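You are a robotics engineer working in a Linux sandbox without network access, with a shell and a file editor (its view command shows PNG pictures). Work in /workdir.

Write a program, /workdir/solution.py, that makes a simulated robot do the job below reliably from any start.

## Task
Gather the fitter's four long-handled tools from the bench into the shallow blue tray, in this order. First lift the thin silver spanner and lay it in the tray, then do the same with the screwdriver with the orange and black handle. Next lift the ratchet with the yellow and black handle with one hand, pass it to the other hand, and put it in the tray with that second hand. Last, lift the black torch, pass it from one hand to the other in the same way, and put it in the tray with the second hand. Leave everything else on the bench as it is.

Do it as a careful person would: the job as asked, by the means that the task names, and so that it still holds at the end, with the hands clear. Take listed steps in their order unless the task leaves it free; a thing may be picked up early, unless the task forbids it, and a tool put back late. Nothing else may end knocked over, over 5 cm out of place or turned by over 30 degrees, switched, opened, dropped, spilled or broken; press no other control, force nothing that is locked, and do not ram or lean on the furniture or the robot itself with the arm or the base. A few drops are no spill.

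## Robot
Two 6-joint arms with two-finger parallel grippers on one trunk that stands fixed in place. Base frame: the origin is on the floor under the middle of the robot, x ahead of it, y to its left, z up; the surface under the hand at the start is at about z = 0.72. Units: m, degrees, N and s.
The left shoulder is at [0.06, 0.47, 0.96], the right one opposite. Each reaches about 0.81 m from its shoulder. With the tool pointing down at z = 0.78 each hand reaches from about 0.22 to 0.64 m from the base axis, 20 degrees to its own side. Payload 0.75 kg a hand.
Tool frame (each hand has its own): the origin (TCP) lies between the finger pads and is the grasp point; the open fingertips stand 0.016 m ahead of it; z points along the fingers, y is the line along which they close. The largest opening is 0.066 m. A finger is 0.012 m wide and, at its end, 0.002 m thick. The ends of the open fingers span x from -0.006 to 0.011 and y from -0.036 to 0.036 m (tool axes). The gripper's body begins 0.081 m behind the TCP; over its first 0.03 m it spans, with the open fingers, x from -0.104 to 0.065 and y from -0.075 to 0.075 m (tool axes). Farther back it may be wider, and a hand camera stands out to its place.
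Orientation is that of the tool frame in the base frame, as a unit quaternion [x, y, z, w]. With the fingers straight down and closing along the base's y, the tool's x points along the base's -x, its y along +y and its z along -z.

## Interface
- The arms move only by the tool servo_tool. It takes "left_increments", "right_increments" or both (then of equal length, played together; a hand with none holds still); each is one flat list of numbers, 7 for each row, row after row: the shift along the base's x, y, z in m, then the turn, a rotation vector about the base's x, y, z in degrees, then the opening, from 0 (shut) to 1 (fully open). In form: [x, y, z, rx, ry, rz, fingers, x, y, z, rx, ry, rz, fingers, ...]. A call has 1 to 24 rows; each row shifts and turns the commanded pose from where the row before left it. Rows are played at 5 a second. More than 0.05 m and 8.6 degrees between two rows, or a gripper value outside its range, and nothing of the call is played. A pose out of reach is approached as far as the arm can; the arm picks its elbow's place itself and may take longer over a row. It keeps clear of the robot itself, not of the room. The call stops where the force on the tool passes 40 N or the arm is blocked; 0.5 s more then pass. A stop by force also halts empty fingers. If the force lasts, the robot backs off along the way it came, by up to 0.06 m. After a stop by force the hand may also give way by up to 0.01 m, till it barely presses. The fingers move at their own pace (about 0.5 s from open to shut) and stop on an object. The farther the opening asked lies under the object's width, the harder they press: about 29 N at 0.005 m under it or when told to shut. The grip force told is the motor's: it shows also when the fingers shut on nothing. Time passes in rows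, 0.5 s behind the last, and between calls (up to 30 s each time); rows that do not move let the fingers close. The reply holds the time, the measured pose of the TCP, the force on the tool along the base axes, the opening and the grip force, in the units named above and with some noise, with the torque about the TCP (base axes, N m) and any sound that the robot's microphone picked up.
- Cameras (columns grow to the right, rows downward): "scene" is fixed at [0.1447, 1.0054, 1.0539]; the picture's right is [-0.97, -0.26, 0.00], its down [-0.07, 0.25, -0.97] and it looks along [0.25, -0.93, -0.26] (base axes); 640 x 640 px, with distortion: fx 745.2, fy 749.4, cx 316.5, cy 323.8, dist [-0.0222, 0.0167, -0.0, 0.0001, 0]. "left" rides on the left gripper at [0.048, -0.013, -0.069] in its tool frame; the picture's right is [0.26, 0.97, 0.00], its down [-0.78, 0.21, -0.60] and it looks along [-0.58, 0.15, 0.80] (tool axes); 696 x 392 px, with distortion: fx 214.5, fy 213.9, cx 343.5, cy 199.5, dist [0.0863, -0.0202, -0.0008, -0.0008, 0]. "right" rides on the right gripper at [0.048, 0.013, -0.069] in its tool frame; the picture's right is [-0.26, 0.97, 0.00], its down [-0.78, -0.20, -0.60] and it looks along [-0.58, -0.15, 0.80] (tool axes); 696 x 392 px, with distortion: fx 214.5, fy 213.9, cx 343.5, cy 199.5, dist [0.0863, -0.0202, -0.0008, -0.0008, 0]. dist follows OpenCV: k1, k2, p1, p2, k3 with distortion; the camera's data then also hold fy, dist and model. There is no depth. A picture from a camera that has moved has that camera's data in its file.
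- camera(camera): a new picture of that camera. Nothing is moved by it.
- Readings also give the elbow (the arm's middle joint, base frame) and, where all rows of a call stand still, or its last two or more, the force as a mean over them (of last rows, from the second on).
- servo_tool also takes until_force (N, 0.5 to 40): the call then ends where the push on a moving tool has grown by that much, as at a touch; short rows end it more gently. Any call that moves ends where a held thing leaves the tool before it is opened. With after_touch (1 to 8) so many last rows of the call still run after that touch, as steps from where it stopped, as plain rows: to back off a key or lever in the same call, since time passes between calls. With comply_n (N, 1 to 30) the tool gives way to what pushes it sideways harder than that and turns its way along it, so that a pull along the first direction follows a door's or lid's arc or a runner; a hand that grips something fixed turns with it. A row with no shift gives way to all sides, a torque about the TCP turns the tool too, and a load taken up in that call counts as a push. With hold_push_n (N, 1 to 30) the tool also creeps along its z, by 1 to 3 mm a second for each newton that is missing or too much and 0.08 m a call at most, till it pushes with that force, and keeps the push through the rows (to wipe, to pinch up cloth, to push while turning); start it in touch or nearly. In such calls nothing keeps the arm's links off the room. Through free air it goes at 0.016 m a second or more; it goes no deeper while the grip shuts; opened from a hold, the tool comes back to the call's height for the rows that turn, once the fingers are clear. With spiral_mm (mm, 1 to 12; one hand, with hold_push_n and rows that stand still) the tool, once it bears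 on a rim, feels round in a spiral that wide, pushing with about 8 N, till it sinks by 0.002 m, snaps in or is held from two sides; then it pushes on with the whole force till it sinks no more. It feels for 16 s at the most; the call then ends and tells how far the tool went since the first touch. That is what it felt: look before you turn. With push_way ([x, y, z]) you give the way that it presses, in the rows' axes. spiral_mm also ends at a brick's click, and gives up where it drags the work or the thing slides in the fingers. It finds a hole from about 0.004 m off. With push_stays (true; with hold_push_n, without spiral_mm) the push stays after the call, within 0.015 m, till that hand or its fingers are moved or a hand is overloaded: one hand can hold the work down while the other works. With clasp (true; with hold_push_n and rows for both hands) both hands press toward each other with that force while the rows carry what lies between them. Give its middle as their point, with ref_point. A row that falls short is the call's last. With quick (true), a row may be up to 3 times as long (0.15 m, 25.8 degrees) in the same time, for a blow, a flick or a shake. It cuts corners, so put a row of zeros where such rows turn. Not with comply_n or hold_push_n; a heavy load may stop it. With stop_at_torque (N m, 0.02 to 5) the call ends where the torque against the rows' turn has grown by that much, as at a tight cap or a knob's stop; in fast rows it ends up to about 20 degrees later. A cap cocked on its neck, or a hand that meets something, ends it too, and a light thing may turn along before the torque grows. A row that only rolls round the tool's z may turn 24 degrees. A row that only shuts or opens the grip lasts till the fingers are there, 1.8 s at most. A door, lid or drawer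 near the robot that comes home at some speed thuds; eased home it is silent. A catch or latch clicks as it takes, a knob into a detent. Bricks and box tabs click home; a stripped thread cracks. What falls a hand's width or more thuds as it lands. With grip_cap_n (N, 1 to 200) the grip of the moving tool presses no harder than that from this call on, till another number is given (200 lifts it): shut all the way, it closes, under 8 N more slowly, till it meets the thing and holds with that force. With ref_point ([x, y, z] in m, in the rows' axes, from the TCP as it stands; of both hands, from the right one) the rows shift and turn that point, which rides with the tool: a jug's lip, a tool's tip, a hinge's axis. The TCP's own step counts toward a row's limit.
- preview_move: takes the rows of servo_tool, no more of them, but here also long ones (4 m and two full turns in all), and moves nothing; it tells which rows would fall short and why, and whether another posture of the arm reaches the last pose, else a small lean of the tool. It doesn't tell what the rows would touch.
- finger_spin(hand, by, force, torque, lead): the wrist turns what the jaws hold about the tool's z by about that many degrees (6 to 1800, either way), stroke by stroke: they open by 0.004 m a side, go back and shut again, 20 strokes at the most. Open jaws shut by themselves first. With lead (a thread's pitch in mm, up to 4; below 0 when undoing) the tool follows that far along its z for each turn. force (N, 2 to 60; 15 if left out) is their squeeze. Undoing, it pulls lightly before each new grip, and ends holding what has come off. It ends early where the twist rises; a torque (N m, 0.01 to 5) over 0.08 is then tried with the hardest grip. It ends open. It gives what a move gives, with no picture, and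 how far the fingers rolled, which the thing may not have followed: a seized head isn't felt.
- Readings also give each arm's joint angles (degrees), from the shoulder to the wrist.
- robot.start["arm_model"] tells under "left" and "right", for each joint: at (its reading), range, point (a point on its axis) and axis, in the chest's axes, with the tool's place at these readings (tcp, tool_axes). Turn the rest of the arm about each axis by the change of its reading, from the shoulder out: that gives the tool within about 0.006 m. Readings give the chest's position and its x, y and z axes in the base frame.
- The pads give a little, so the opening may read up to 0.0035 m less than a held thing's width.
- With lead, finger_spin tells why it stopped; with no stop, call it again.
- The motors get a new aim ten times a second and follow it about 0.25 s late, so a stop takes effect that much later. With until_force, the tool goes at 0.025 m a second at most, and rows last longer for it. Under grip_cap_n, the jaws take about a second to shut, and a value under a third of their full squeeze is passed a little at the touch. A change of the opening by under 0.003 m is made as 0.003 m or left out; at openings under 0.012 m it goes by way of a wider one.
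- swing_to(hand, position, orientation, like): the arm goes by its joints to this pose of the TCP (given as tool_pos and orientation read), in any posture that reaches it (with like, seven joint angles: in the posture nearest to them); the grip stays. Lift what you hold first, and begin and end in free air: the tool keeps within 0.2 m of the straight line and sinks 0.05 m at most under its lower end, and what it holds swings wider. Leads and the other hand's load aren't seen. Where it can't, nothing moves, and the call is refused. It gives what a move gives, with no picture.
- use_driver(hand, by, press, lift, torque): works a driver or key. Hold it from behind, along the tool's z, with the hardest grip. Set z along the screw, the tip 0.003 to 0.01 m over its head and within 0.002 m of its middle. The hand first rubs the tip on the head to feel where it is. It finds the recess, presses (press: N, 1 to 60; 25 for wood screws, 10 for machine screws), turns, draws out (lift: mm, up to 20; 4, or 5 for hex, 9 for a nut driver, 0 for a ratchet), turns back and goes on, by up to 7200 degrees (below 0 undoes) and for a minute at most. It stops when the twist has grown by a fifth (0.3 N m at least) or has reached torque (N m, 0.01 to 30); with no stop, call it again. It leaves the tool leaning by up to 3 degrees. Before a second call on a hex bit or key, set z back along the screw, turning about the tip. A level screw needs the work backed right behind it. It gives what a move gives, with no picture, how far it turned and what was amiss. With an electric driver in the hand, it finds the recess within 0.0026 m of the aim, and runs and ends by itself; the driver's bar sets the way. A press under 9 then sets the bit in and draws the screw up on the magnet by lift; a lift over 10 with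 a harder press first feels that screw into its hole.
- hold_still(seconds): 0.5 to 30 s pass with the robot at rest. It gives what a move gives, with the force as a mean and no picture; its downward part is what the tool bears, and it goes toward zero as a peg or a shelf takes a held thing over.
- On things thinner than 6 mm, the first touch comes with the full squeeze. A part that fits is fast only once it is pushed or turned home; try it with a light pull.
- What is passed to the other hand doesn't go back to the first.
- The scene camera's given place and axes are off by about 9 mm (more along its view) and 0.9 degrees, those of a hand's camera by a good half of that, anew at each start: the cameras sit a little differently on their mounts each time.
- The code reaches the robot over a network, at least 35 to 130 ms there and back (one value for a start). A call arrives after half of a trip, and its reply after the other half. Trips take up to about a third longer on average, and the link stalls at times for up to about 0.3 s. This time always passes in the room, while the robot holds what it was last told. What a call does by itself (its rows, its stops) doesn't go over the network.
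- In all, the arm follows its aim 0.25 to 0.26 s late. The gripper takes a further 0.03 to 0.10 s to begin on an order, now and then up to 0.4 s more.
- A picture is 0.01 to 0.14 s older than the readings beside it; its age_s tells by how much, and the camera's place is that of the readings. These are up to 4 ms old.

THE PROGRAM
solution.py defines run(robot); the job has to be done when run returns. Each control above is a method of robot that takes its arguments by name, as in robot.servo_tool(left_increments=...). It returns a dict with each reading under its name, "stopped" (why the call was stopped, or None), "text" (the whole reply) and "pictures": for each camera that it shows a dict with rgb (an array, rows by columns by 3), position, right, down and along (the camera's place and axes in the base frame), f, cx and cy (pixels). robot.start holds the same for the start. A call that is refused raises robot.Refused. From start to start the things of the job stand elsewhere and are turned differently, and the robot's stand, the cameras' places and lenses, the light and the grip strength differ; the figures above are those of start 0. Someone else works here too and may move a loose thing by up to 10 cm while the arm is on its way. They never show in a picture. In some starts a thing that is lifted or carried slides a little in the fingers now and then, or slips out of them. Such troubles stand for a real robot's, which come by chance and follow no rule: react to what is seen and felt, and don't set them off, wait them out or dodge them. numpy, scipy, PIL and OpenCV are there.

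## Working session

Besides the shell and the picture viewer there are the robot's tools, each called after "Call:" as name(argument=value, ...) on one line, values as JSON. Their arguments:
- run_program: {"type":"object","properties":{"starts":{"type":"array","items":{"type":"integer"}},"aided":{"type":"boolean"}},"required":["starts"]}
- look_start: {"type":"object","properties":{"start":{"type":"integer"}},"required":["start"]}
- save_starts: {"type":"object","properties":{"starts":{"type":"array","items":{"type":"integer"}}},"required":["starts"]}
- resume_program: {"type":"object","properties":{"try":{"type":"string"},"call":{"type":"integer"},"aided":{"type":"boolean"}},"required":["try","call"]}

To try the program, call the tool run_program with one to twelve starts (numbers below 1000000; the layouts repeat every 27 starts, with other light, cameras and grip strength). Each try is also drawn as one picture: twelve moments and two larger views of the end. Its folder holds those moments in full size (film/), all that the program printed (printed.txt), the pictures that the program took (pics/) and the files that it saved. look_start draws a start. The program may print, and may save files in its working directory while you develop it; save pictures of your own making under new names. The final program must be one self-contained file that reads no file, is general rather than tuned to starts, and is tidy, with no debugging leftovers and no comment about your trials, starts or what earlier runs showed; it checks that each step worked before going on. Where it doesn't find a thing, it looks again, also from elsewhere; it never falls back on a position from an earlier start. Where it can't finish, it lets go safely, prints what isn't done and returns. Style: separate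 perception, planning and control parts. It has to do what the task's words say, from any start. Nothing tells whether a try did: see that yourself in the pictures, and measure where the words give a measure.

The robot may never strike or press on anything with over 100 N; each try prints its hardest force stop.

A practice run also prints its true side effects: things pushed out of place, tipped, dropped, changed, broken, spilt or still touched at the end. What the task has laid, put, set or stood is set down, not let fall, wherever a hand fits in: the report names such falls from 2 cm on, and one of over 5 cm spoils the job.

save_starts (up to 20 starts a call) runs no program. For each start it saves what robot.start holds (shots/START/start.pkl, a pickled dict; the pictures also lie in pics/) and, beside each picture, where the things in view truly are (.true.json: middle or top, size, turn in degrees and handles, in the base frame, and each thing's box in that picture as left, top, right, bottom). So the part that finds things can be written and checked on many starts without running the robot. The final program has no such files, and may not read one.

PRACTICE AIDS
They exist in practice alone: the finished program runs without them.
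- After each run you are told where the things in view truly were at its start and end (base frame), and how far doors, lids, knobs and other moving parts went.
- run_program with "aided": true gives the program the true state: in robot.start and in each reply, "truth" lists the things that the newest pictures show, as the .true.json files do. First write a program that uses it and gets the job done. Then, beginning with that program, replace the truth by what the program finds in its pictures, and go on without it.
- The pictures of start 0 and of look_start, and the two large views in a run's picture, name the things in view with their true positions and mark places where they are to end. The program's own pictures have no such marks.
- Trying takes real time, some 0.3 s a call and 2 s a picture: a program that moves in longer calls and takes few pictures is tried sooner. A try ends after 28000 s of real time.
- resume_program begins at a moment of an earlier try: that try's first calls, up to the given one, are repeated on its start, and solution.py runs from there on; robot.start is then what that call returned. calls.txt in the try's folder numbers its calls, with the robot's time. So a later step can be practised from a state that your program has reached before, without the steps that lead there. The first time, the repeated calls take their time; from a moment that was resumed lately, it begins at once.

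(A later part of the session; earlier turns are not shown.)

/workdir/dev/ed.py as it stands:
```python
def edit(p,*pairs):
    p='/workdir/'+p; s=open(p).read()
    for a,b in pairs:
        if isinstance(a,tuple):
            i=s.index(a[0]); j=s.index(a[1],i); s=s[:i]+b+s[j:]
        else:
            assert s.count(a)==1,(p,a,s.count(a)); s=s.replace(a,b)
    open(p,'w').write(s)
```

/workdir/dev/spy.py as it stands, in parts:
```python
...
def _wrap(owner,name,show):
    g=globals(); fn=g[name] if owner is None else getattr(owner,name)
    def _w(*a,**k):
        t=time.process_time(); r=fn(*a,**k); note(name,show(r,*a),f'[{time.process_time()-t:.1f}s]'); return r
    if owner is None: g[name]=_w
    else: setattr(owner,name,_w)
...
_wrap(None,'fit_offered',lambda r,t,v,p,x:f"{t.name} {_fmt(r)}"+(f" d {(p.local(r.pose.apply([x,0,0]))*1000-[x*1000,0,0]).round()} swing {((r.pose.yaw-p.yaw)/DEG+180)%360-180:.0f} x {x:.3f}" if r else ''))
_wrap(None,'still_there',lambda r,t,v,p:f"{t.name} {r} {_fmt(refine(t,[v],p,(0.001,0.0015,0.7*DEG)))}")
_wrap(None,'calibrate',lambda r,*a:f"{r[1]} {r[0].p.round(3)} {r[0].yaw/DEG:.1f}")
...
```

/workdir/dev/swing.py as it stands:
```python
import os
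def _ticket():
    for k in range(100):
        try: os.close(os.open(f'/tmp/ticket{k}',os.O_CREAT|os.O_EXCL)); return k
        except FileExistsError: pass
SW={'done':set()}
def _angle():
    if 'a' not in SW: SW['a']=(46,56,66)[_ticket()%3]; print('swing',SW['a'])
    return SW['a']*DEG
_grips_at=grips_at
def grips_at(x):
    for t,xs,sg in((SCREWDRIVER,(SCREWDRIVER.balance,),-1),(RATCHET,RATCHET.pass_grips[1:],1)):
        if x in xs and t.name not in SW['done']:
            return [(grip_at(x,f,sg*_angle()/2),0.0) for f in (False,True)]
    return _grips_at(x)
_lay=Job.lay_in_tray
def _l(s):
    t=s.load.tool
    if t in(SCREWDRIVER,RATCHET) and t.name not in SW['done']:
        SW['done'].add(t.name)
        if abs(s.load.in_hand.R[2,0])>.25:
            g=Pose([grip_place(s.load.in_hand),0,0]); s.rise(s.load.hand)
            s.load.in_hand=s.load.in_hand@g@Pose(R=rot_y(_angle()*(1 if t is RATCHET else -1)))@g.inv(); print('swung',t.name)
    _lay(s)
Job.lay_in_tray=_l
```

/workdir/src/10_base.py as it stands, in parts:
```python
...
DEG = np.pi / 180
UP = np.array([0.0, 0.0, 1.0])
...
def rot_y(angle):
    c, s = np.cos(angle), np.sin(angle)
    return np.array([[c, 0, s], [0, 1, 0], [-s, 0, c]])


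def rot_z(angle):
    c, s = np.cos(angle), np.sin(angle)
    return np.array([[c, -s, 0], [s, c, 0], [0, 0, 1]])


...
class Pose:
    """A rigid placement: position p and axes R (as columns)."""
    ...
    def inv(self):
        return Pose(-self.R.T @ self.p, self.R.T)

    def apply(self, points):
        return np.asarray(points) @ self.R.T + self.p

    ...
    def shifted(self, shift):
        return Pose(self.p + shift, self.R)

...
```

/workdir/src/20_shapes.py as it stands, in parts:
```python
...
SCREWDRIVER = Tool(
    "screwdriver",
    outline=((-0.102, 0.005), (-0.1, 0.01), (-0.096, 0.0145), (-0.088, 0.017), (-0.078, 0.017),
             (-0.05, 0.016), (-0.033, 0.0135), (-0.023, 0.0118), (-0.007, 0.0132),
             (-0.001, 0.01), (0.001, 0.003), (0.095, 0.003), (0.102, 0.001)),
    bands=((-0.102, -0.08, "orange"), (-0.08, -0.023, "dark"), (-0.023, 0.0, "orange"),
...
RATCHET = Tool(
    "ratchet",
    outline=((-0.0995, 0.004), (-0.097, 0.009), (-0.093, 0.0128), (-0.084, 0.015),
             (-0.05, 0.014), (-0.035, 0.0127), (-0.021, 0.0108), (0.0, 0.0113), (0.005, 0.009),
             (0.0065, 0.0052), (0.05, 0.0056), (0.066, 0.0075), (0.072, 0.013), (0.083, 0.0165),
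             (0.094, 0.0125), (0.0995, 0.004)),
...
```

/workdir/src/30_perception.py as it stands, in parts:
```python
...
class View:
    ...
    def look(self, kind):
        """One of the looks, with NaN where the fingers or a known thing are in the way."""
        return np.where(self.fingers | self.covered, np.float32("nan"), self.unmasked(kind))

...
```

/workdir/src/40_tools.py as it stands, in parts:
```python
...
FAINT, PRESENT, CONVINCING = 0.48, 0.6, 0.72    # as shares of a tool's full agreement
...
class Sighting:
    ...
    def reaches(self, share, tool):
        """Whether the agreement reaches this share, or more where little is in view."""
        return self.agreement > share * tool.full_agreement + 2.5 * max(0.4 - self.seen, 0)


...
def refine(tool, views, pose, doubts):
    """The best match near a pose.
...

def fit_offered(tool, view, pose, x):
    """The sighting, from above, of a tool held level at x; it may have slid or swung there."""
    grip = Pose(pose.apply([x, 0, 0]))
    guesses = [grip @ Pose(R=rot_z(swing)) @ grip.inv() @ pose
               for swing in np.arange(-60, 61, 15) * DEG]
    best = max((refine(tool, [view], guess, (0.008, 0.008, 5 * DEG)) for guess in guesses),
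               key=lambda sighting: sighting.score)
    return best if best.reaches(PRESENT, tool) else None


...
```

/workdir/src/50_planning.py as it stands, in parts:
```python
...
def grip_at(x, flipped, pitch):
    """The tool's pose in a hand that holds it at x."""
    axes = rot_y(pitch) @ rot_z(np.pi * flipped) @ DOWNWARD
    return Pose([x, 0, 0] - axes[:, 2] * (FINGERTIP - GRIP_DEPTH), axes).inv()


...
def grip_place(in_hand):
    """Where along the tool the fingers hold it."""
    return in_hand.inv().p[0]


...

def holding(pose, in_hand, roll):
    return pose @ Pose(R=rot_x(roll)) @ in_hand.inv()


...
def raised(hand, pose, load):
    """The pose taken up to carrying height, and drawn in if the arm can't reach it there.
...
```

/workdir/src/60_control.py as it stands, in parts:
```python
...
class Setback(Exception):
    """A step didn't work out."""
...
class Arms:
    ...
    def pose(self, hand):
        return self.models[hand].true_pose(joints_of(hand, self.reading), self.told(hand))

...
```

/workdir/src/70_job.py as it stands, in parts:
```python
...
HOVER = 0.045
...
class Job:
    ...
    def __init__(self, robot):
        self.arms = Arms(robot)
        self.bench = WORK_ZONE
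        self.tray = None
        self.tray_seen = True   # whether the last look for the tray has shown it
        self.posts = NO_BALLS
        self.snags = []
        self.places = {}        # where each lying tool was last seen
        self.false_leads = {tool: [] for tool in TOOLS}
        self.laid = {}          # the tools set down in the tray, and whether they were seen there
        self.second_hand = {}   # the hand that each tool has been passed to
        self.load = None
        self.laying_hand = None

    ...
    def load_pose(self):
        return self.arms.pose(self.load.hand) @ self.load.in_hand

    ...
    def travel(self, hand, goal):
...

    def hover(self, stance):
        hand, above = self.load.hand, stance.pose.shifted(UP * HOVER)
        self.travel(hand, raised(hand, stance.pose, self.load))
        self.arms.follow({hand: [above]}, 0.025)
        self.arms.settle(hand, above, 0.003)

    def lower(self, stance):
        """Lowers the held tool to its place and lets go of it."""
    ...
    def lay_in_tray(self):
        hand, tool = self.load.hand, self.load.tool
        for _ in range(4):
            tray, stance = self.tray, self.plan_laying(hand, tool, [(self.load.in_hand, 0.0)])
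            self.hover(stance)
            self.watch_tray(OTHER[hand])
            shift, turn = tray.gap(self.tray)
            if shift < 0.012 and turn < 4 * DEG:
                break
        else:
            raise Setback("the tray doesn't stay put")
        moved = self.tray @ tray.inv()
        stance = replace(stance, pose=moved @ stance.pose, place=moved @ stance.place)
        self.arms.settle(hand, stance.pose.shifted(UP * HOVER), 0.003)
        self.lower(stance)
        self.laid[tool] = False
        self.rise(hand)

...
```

```bash
cd /workdir/dev && python3 - <<'P'
from ed import edit
edit('src/40_tools.py',
('''def fit_offered(tool, view, pose, x):
    """The sighting, from above, of a tool held level at x; it may have slid or swung there."""
    grip = Pose(pose.apply([x, 0, 0]))
    guesses = [grip @ Pose(R=rot_z(swing)) @ grip.inv() @ pose
               for swing in np.arange(-60, 61, 15) * DEG]
    best = max((refine(tool, [view], guess, (0.008, 0.008, 5 * DEG)) for guess in guesses),
               key=lambda sighting: sighting.score)
    return best if best.reaches(PRESENT, tool) else None
''','''def pivoted(pose, x, turn):
    """A tool's pose after a turn, given in its own frame, about its point x."""
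    return pose @ Pose([x, 0, 0], turn) @ Pose([-x, 0, 0])


def fit_offered(tool, view, pose, x):
    """The sighting, from above, of a tool held level at x; it may have slid or swung there."""
    best = max((refine(tool, [view], pivoted(pose, x, rot_z(swing)), (0.008, 0.008, 5 * DEG))
                for swing in np.arange(-60, 61, 15) * DEG), key=lambda sighting: sighting.score)
    return best if best.reaches(PRESENT, tool) else None


def find_swing(tool, view, pose, x):
    """How far a tool held at x has swung, as its own hand sees it; 0 unless that is plain."""
    swings = np.arange(-75, 76, 15) * DEG
    agreements = np.array([
        refine(tool, [view], pivoted(pose, x, rot_y(swing)), (0.006, 0.001, 1.5 * DEG)).agreement
        for swing in swings])
    lead = agreements.max() - agreements[np.abs(swings) < 20 * DEG].max()
    return swings[agreements.argmax()] if lead > 0.16 else 0.0
'''))
edit('src/50_planning.py',
('''def holding(pose, in_hand, roll):''','''def swung(in_hand, swing):
    """The grip after a swing, as far as a hand at the bench can pitch to make up for it."""
    pitch = np.clip(-np.arcsin(in_hand.R[2, 0]) - swing, -30 * DEG, 30 * DEG)
    return grip_at(grip_place(in_hand), in_hand.R[0, 0] > 0, pitch)


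def holding(pose, in_hand, roll):'''))
edit('src/70_job.py',
("""        self.load = None
        self.laying_hand""","""        self.regripped = set()  # the tools that were put down again for having swung
        self.load = None
        self.laying_hand"""),
('''    def hover(self, stance):
        hand, above = self.load.hand, stance.pose.shifted(UP * HOVER)
        self.travel(hand, raised(hand, stance.pose, self.load))
''','''    def carry_over(self, stance):
        self.travel(self.load.hand, raised(self.load.hand, stance.pose, self.load))

    def confirm_grip(self):
        """A tool that hangs down from the fingers would push the tray away with its low end."""
        load = self.load
        if load.tool.flat or load.tool in self.regripped:
            return
        view = self.arms.look(load.hand)
        if swing := find_swing(load.tool, view, self.load_pose(), grip_place(load.in_hand)):
            load.in_hand = swung(load.in_hand, swing)
            self.regripped.add(load.tool)
            raise Setback("it has swung in the fingers")

    def hover(self, stance):
        hand, above = self.load.hand, stance.pose.shifted(UP * HOVER)
'''),
('''            self.hover(stance)
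            self.watch_tray''','''            self.carry_over(stance)
            self.confirm_grip()
            self.hover(stance)
            self.watch_tray'''),
('''        self.hover(stance)
        self.lower(stance)
''','''        self.carry_over(stance)
        self.hover(stance)
        self.lower(stance)
'''))
edit('dev/spy.py',("_wrap(None,'still_there'","_wrap(None,'find_swing',lambda r,t,*a:f'{t.name} {r/DEG:.0f}')\n_wrap(None,'still_there'"))
edit('dev/swing.py',(",(RATCHET,RATCHET.pass_grips[1:],1)):",",):"),("if t in(SCREWDRIVER,RATCHET) and","if t is SCREWDRIVER and"),("SW={","object.__setattr__(RATCHET,'pass_grips',(0.028,0.06))\nSW={"))
P
cd /workdir; rm -f /tmp/ticket*; touch /tmp/ticket0; ./build.sh dev/spy.py dev/swing.py
```

```text
(no output)
```

Call:
run_program(starts=[12,6,16,5,13,9], aided=true)

```text
start 12: the program ran to its end; ended at 416 s after 216 calls; force stops 0; side effects: none; picture: runs/033_start12/film.png
truly, at the start (base frame, m): spanner middle [0.311, -0.256, 0.724], turned -166.0 degrees; work tray top [0.372, -0.019, 0.722], turned 179.0 degrees; cross screwdriver middle [0.283, 0.361, 0.735], turned 176.0 degrees; ratchet middle [0.492, 0.187, 0.736], turned -11.0 degrees; work tray middle [0.372, -0.019, 0.731], turned 179.0 degrees; torch middle [0.293, 0.585, 0.742], turned 103.0 degrees; cleaner spray bottle trigger middle [0.504, -0.208, 0.9], turned to -0.0 degrees (shut 0.0, open 20.0); red-taped reject bush middle [0.58, -0.01, 0.756], turned -90.0 degrees; cleaner spray bottle middle [0.52, -0.235, 0.832], turned -60.0 degrees; rubber stamp middle [0.53, 0.415, 0.759], turned -80.0 degrees; grooved bush middle [0.6, 0.11, 0.756], turned -90.0 degrees; metal sleeve middle [0.56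, 0.295, 0.755], turned -90.0 degrees
truly, at the end (base frame, m): spanner middle [0.35, -0.029, 0.728], turned -175.0 degrees; work tray top [0.372, -0.019, 0.722], turned 179.0 degrees; cross screwdriver middle [0.388, -0.008, 0.739], turned -2.0 degrees; ratchet middle [0.352, 0.031, 0.736], turned -180.0 degrees; work tray middle [0.372, -0.019, 0.731], turned 179.0 degrees; torch middle [0.397, -0.056, 0.739], turned -177.0 degrees; oil bottle cap middle [0.53, -0.405, 0.897], turned -90.0 degrees; cleaner spray bottle trigger middle [0.504, -0.208, 0.9], turned to -0.0 degrees (shut 0.0, open 20.0); way oil bottle middle [0.53, -0.405, 0.811], turned -90.0 degrees; cleaner spray bottle middle [0.52, -0.235, 0.832], turned -60.0 degrees; rubber stamp middle [0.53, 0.415, 0.759], turned -80.0 degrees; metal sleeve middle [0.56, 0.295, 0.755], turned -90.0 degrees
truly, parts that move: cleaner spray bottle trigger turns from 0 (shut) to 20 (open) degrees: -0 at the start, -0 to -0 on the way, -0 at the end; gauge plunger slides from 0 (shut) to 14 (open) mm: -0 at the start, -0 to -0 on the way, -0 at the end; parts scale tare button slides from 0 (shut) to 2 (open) mm: -0 at the start, -0 to -0 on the way, -0 at the end; press ram slides from 0 (shut) to 19 (open) mm: 0 at the start, 0 to 0 on the way, 0 at the end; press lever turns from 0 (shut) to 58 (open) degrees: -0 at the start, -0 to -0 on the way, -0 at the end; left bench drawer slides from 0 (shut) to 340 (open) mm: 0 at the start, 0 to 0 on the way, 0 at the end
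swing 56
swung screwdriver
The screwdriver: it has swung in the fingers.
The ratchet: stopped in row 6 (left hand): the held thing left the tool.
All four lie in the tray.

start 6: the program ran to its end; ended at 488 s after 244 calls; force stops 0; side effects: work tray was pushed out of place; picture: runs/033_start6/film.png
truly, at the start (base frame, m): spanner middle [0.352, -0.295, 0.724], turned 164.0 degrees; work tray top [0.322, -0.053, 0.722], turned 109.0 degrees; cross screwdriver middle [0.362, 0.359, 0.735], turned -15.0 degrees; ratchet middle [0.348, 0.197, 0.736], turned 29.0 degrees; work tray middle [0.322, -0.053, 0.731], turned 109.0 degrees; torch middle [0.421, 0.572, 0.742], turned 157.0 degrees; cleaner spray bottle trigger middle [0.504, -0.194, 0.9], turned to -0.0 degrees (shut 0.0, open 20.0); rubber stamp middle [0.53, 0.429, 0.759], turned -80.0 degrees; metal sleeve middle [0.56, 0.309, 0.755], turned -90.0 degrees; red-taped reject bush middle [0.58, -0.01, 0.756], turned -90.0 degrees; cleaner spray bottle middle [0.52, -0.221, 0.832], turned -60.0 degrees; grooved bush middle [0.6, 0.11, 0.756], turned -90.0 degrees; marker pen middle [0.655, 0.55, 0.729], turned -96.0 degrees
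truly, at the end (base frame, m): spanner middle [0.236, -0.1, 0.728], turned -63.0 degrees; work tray top [0.258, -0.105, 0.722], turned 116.0 degrees; cross screwdriver middle [0.259, -0.089, 0.74], turned -66.0 degrees; ratchet middle [0.213, -0.139, 0.736], turned -63.0 degrees; work tray middle [0.258, -0.105, 0.731], turned 116.0 degrees; torch middle [0.309, -0.105, 0.739], turned -60.0 degrees; oil bottle cap middle [0.53, -0.391, 0.897], turned -90.0 degrees; cleaner spray bottle trigger middle [0.504, -0.194, 0.9], turned to -0.0 degrees (shut 0.0, open 20.0); way oil bottle middle [0.53, -0.391, 0.811], turned -90.0 degrees; rubber stamp middle [0.53, 0.429, 0.759], turned -80.0 degrees; cleaner spray bottle middle [0.52, -0.221, 0.832], turned -60.0 degrees; metal sleeve middle [0.56, 0.309, 0.755], turned -90.0 degrees
truly, parts that move: cleaner spray bottle trigger turns from 0 (shut) to 20 (open) degrees: -0 at the start, -0 to -0 on the way, -0 at the end; gauge plunger slides from 0 (shut) to 14 (open) mm: -0 at the start, -0 to -0 on the way, -0 at the end; parts scale tare button slides from 0 (shut) to 2 (open) mm: -0 at the start, -0 to -0 on the way, -0 at the end; press ram slides from 0 (shut) to 19 (open) mm: 0 at the start, 0 to 0 on the way, 0 at the end; press lever turns from 0 (shut) to 58 (open) degrees: -0 at the start, -0 to -0 on the way, -0 at the end
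swing 66
swung screwdriver
The screwdriver: something was in the way.
The screwdriver: something was in the way.
All four lie in the tray.

start 16: the program ran to its end; ended at 422 s after 197 calls; force stops 0; side effects: none; picture: runs/033_start16/film.png
truly, at the start (base frame, m): spanner middle [0.405, -0.291, 0.724], turned 11.0 degrees; work tray top [0.346, 0.024, 0.722], turned -146.0 degrees; cross screwdriver middle [0.381, 0.378, 0.735], turned 17.0 degrees; ratchet middle [0.504, 0.253, 0.736], turned -176.0 degrees; work tray middle [0.346, 0.024, 0.731], turned -146.0 degrees; torch middle [0.292, 0.558, 0.742], turned 169.0 degrees; cleaner spray bottle trigger middle [0.554, -0.155, 0.9], turned to -0.0 degrees (shut 0.0, open 20.0); cleaner spray bottle middle [0.57, -0.182, 0.832], turned -60.0 degrees; rubber stamp middle [0.58, 0.468, 0.759], turned -80.0 degrees; red-taped reject bush middle [0.63, -0.01, 0.756], turned -90.0 degrees; metal sleeve middle [0.61, 0.348, 0.755], turned -90.0 degrees; grooved bush middle [0.65, 0.11, 0.756], turned -90.0 degrees
truly, at the end (base frame, m): spanner middle [0.361, 0.007, 0.728], turned -150.0 degrees; work tray top [0.346, 0.024, 0.722], turned -146.0 degrees; cross screwdriver middle [0.357, 0.044, 0.739], turned -149.0 degrees; ratchet middle [0.361, -0.03, 0.736], turned -146.0 degrees; work tray middle [0.346, 0.024, 0.731], turned -146.0 degrees; torch middle [0.302, 0.05, 0.74], turned -138.0 degrees; oil bottle cap middle [0.58, -0.352, 0.897], turned -90.0 degrees; way oil bottle middle [0.58, -0.352, 0.811], turned -90.0 degrees; cleaner spray bottle trigger middle [0.554, -0.155, 0.9], turned to -0.0 degrees (shut 0.0, open 20.0); rubber stamp middle [0.58,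 0.468, 0.759], turned -80.0 degrees; cleaner spray bottle middle [0.57, -0.182, 0.832], turned -60.0 degrees; metal sleeve middle [0.61, 0.348, 0.755], turned -90.0 degrees
truly, parts that move: cleaner spray bottle trigger turns from 0 (shut) to 20 (open) degrees: -0 at the start, -0 to -0 on the way, -0 at the end; gauge plunger slides from 0 (shut) to 14 (open) mm: -0 at the start, -0 to -0 on the way, -0 at the end; press ram slides from 0 (shut) to 19 (open) mm: 0 at the start, 0 to 0 on the way, 0 at the end; press lever turns from 0 (shut) to 58 (open) degrees: -0 at the start, -0 to -0 on the way, -0 at the end; left bench drawer slides from 0 (shut) to 340 (open) mm: 0 at the start, 0 to 0 on the way, 0 at the end; parts scale tare button slides from 0 (shut) to 2 (open) mm: -0 at the start, -0 to -0 on the way, -0 at the end; right bench drawer slides from 0 (shut) to 340 (open) mm: 0 at the start, 0 to 0 on the way, 0 at the end
The spanner: it has been moved.
swing 66
swung screwdriver
All four lie in the tray.

start 5: the program ran to its end; ended at 451 s after 234 calls; force stops 0; side effects: none; picture: runs/033_start5/film.png
truly, at the start (base frame, m): spanner middle [0.451, -0.226, 0.724], turned 86.0 degrees; work tray top [0.297, -0.077, 0.722], turned 87.0 degrees; cross screwdriver middle [0.357, 0.207, 0.735], turned -176.0 degrees; ratchet middle [0.531, 0.078, 0.736], turned 95.0 degrees; work tray middle [0.297, -0.077, 0.731], turned 87.0 degrees; torch middle [0.402, 0.383, 0.742], turned 19.0 degrees; metal sleeve middle [0.61, 0.274, 0.755], turned -90.0 degrees; rubber stamp middle [0.58, 0.394, 0.759], turned -80.0 degrees; grooved bush middle [0.65, 0.11, 0.756], turned -90.0 degrees; cleaner spray bottle trigger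 middle [0.554, -0.229, 0.9], turned to -0.0 degrees (shut 0.0, open 20.0); red-taped reject bush middle [0.63, -0.01, 0.756], turned -90.0 degrees; cleaner spray bottle middle [0.57, -0.256, 0.832], turned -60.0 degrees; white wiper cloth middle [0.822, 0.278, 0.723], its own corners [[0.7, 0.38, 0.725], [0.718, 0.163, 0.723], [0.937, 0.18, 0.724], [0.92, 0.397, 0.723]], 100% lying open
truly, at the end (base frame, m): spanner middle [0.325, -0.053, 0.728], turned -94.0 degrees; work tray top [0.302, -0.072, 0.722], turned 87.0 degrees; cross screwdriver middle [0.294, -0.075, 0.739], turned -93.0 degrees; ratchet middle [0.347, -0.08, 0.74], turned -93.0 degrees; work tray middle [0.302, -0.072, 0.731], turned 87.0 degrees; torch middle [0.254, -0.096, 0.739], turned -92.0 degrees; oil bottle cap middle [0.58, -0.426, 0.897], turned -90.0 degrees; cleaner spray bottle trigger middle [0.554, -0.229, 0.9], turned to -0.0 degrees (shut 0.0, open 20.0); way oil bottle middle [0.58, -0.426, 0.811], turned -90.0 degrees; cleaner spray bottle middle [0.57, -0.256, 0.832], turned -60.0 degrees; rubber stamp middle [0.58, 0.394, 0.759], turned -80.0 degrees; metal sleeve middle [0.61, 0.274, 0.755], turned -90.0 degrees
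truly, parts that move: cleaner spray bottle trigger turns from 0 (shut) to 20 (open) degrees: -0 at the start, -0 to -0 on the way, -0 at the end; gauge plunger slides from 0 (shut) to 14 (open) mm: -0 at the start, -0 to -0 on the way, -0 at the end; press ram slides from 0 (shut) to 19 (open) mm: 0 at the start, 0 to 0 on the way, 0 at the end; press lever turns from 0 (shut) to 58 (open) degrees: -0 at the start, -0 to -0 on the way, -0 at the end; right bench drawer slides from 0 (shut) to 340 (open) mm: 0 at the start, 0 to 0 on the way, 0 at the end; parts scale tare button slides from 0 (shut) to 2 (open) mm: -0 at the start, -0 to -0 on the way, -0 at the end; left bench drawer slides from 0 (shut) to 340 (open) mm: 0 at the start, 0 to 0 on the way, 0 at the end
swing 46
swung screwdriver
The screwdriver: it has swung in the fingers.
The ratchet: it has swung in the fingers.
The ratchet: it has been moved.
All four lie in the tray.

start 13: the program ran to its end; ended at 375 s after 198 calls; force stops 0; side effects: none; picture: runs/033_start13/film.png
truly, at the start (base frame, m): spanner middle [0.292, -0.258, 0.724], turned -155.0 degrees; work tray top [0.358, -0.001, 0.722], turned 177.0 degrees; cross screwdriver middle [0.477, 0.3, 0.735], turned 0.0 degrees; ratchet middle [0.426, 0.176, 0.736], turned 39.0 degrees; work tray middle [0.358, -0.001, 0.731], turned 177.0 degrees; torch middle [0.458, 0.386, 0.742], turned -159.0 degrees; cleaner spray bottle trigger middle [0.601, -0.233, 0.9], turned to -0.0 degrees (shut 0.0, open 20.0); red-taped reject bush middle [0.63, 0.04, 0.756], turned -90.0 degrees; rubber stamp middle [0.627, 0.39, 0.759], turned -80.0 degrees; metal sleeve middle [0.657, 0.27, 0.755], turned -90.0 degrees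; grooved bush middle [0.65, 0.16, 0.756], turned -90.0 degrees; cleaner spray bottle middle [0.617, -0.26, 0.832], turned -60.0 degrees
truly, at the end (base frame, m): spanner middle [0.332, -0.012, 0.728], turned 177.0 degrees; work tray top [0.358, -0.001, 0.722], turned 177.0 degrees; cross screwdriver middle [0.369, 0.012, 0.739], turned 176.0 degrees; ratchet middle [0.338, 0.055, 0.736], turned 177.0 degrees; work tray middle [0.358, -0.001, 0.731], turned 177.0 degrees; torch middle [0.383, -0.044, 0.739], turned -2.0 degrees; oil bottle cap middle [0.627, -0.43, 0.897], turned -90.0 degrees; cleaner spray bottle trigger middle [0.601, -0.233, 0.9], turned to -0.0 degrees (shut 0.0, open 20.0); way oil bottle middle [0.627, -0.43, 0.811], turned -90.0 degrees; cleaner spray bottle middle [0.617, -0.26, 0.832], turned -60.0 degrees; left bench drawer middle [0.395, 0.437, 0.594], slid to 0.0 (shut 0.0, open 0.34); rubber stamp middle [0.627, 0.39, 0.759], turned -80.0 degrees
truly, parts that move: cleaner spray bottle trigger turns from 0 (shut) to 20 (open) degrees: -0 at the start, -0 to -0 on the way, -0 at the end; gauge plunger slides from 0 (shut) to 14 (open) mm: -0 at the start, -0 to -0 on the way, -0 at the end; press lever turns from 0 (shut) to 58 (open) degrees: -0 at the start, -0 to -0 on the way, -0 at the end; press ram slides from 0 (shut) to 19 (open) mm: 0 at the start, 0 to 0 on the way, 0 at the end; left bench drawer slides from 0 (shut) to 340 (open) mm: 0 at the start, 0 to 0 on the way, 0 at the end; right bench drawer slides from 0 (shut) to 340 (open) mm: 0 at the start, 0 to 0 on the way, 0 at the end; parts scale tare button slides from 0 (shut) to 2 (open) mm: -0 at the start, -0 to -0 on the way, -0 at the end
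The spanner: it has been moved.
swing 46
swung screwdriver
All four lie in the tray.

start 9: the program ran to its end; ended at 428 s after 224 calls; force stops 0; side effects: none; picture: runs/033_start9/film.png
truly, at the start (base frame, m): spanner middle [0.395, -0.287, 0.724], turned 115.0 degrees; work tray top [0.37, 0.049, 0.722], turned -161.0 degrees; cross screwdriver middle [0.33, 0.401, 0.735], turned -36.0 degrees; ratchet middle [0.448, 0.269, 0.736], turned 173.0 degrees; work tray middle [0.37, 0.049, 0.731], turned -161.0 degrees; torch middle [0.388, 0.669, 0.742], turned 113.0 degrees; cleaner spray bottle trigger middle [0.554, -0.105, 0.9], turned to -0.0 degrees (shut 0.0, open 20.0); cleaner spray bottle middle [0.57, -0.132, 0.832], turned -60.0 degrees; red-taped reject bush middle [0.63, -0.01, 0.756], turned -90.0 degrees; metal sleeve middle [0.61, 0.398, 0.755], turned -90.0 degrees; grooved bush middle [0.65, 0.11, 0.756], turned -90.0 degrees; rubber stamp middle [0.58, 0.518, 0.759], turned -80.0 degrees; right bench drawer middle [0.395, -0.207, 0.594], slid to 0.0 (shut 0.0, open 0.34)
truly, at the end (base frame, m): spanner middle [0.351, 0.028, 0.728], turned -162.0 degrees; work tray top [0.367, 0.048, 0.722], turned -161.0 degrees; cross screwdriver middle [0.374, 0.061, 0.739], turned -160.0 degrees; ratchet middle [0.336, 0.094, 0.736], turned -162.0 degrees; work tray middle [0.367, 0.048, 0.731], turned -161.0 degrees; torch middle [0.404, 0.014, 0.739], turned 13.0 degrees; oil bottle cap middle [0.58, -0.302, 0.897], turned -90.0 degrees; way oil bottle middle [0.58, -0.302, 0.811], turned -90.0 degrees; rubber stamp middle [0.58, 0.518, 0.759], turned -80.0 degrees; metal sleeve middle [0.61, 0.398, 0.755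], turned -90.0 degrees; left bench drawer middle [0.395, 0.387, 0.594], slid to 0.0 (shut 0.0, open 0.34); cleaner spray bottle trigger middle [0.554, -0.105, 0.9], turned to -0.0 degrees (shut 0.0, open 20.0); cleaner spray bottle middle [0.57, -0.132, 0.832], turned -60.0 degrees
truly, parts that move: cleaner spray bottle trigger turns from 0 (shut) to 20 (open) degrees: -0 at the start, -0 to -0 on the way, -0 at the end; right bench drawer slides from 0 (shut) to 340 (open) mm: 0 at the start, 0 to 0 on the way, 0 at the end; gauge plunger slides from 0 (shut) to 14 (open) mm: -0 at the start, -0 to -0 on the way, -0 at the end; press ram slides from 0 (shut) to 19 (open) mm: 0 at the start, 0 to 0 on the way, 0 at the end; press lever turns from 0 (shut) to 58 (open) degrees: -0 at the start, -0 to -0 on the way, -0 at the end; left bench drawer slides from 0 (shut) to 340 (open) mm: 0 at the start, 0 to 0 on the way, 0 at the end; parts scale tare button slides from 0 (shut) to 2 (open) mm: -0 at the start, -0 to -0 on the way, -0 at the end
The spanner: stopped in row 5 (right hand): the held thing left the tool.
swing 56
swung screwdriver
The ratchet: it has swung in the fingers.
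All four lie in the tray.
```

```bash
cd /workdir && ls && cat build.sh && wc -l src/*.py
```

```text
build.sh
dev
pics
runs
shots
solution.py
src
src_bak5
start0
#!/bin/sh
# usage: build.sh [extra file appended]
cd /workdir; python3 - "$@" <<'P'
import glob,sys
parts=[open(f).read().strip('\n') for f in sorted(glob.glob('src/*.py'))+sys.argv[1:]]
open('solution.py','w').write('\n\n\n'.join(parts)+'\n')
P
python3 -c "import solution"
  161 src/10_base.py
  175 src/20_shapes.py
  475 src/30_perception.py
  238 src/40_tools.py
  501 src/50_planning.py
  176 src/60_control.py
  503 src/70_job.py
 2229 total
```

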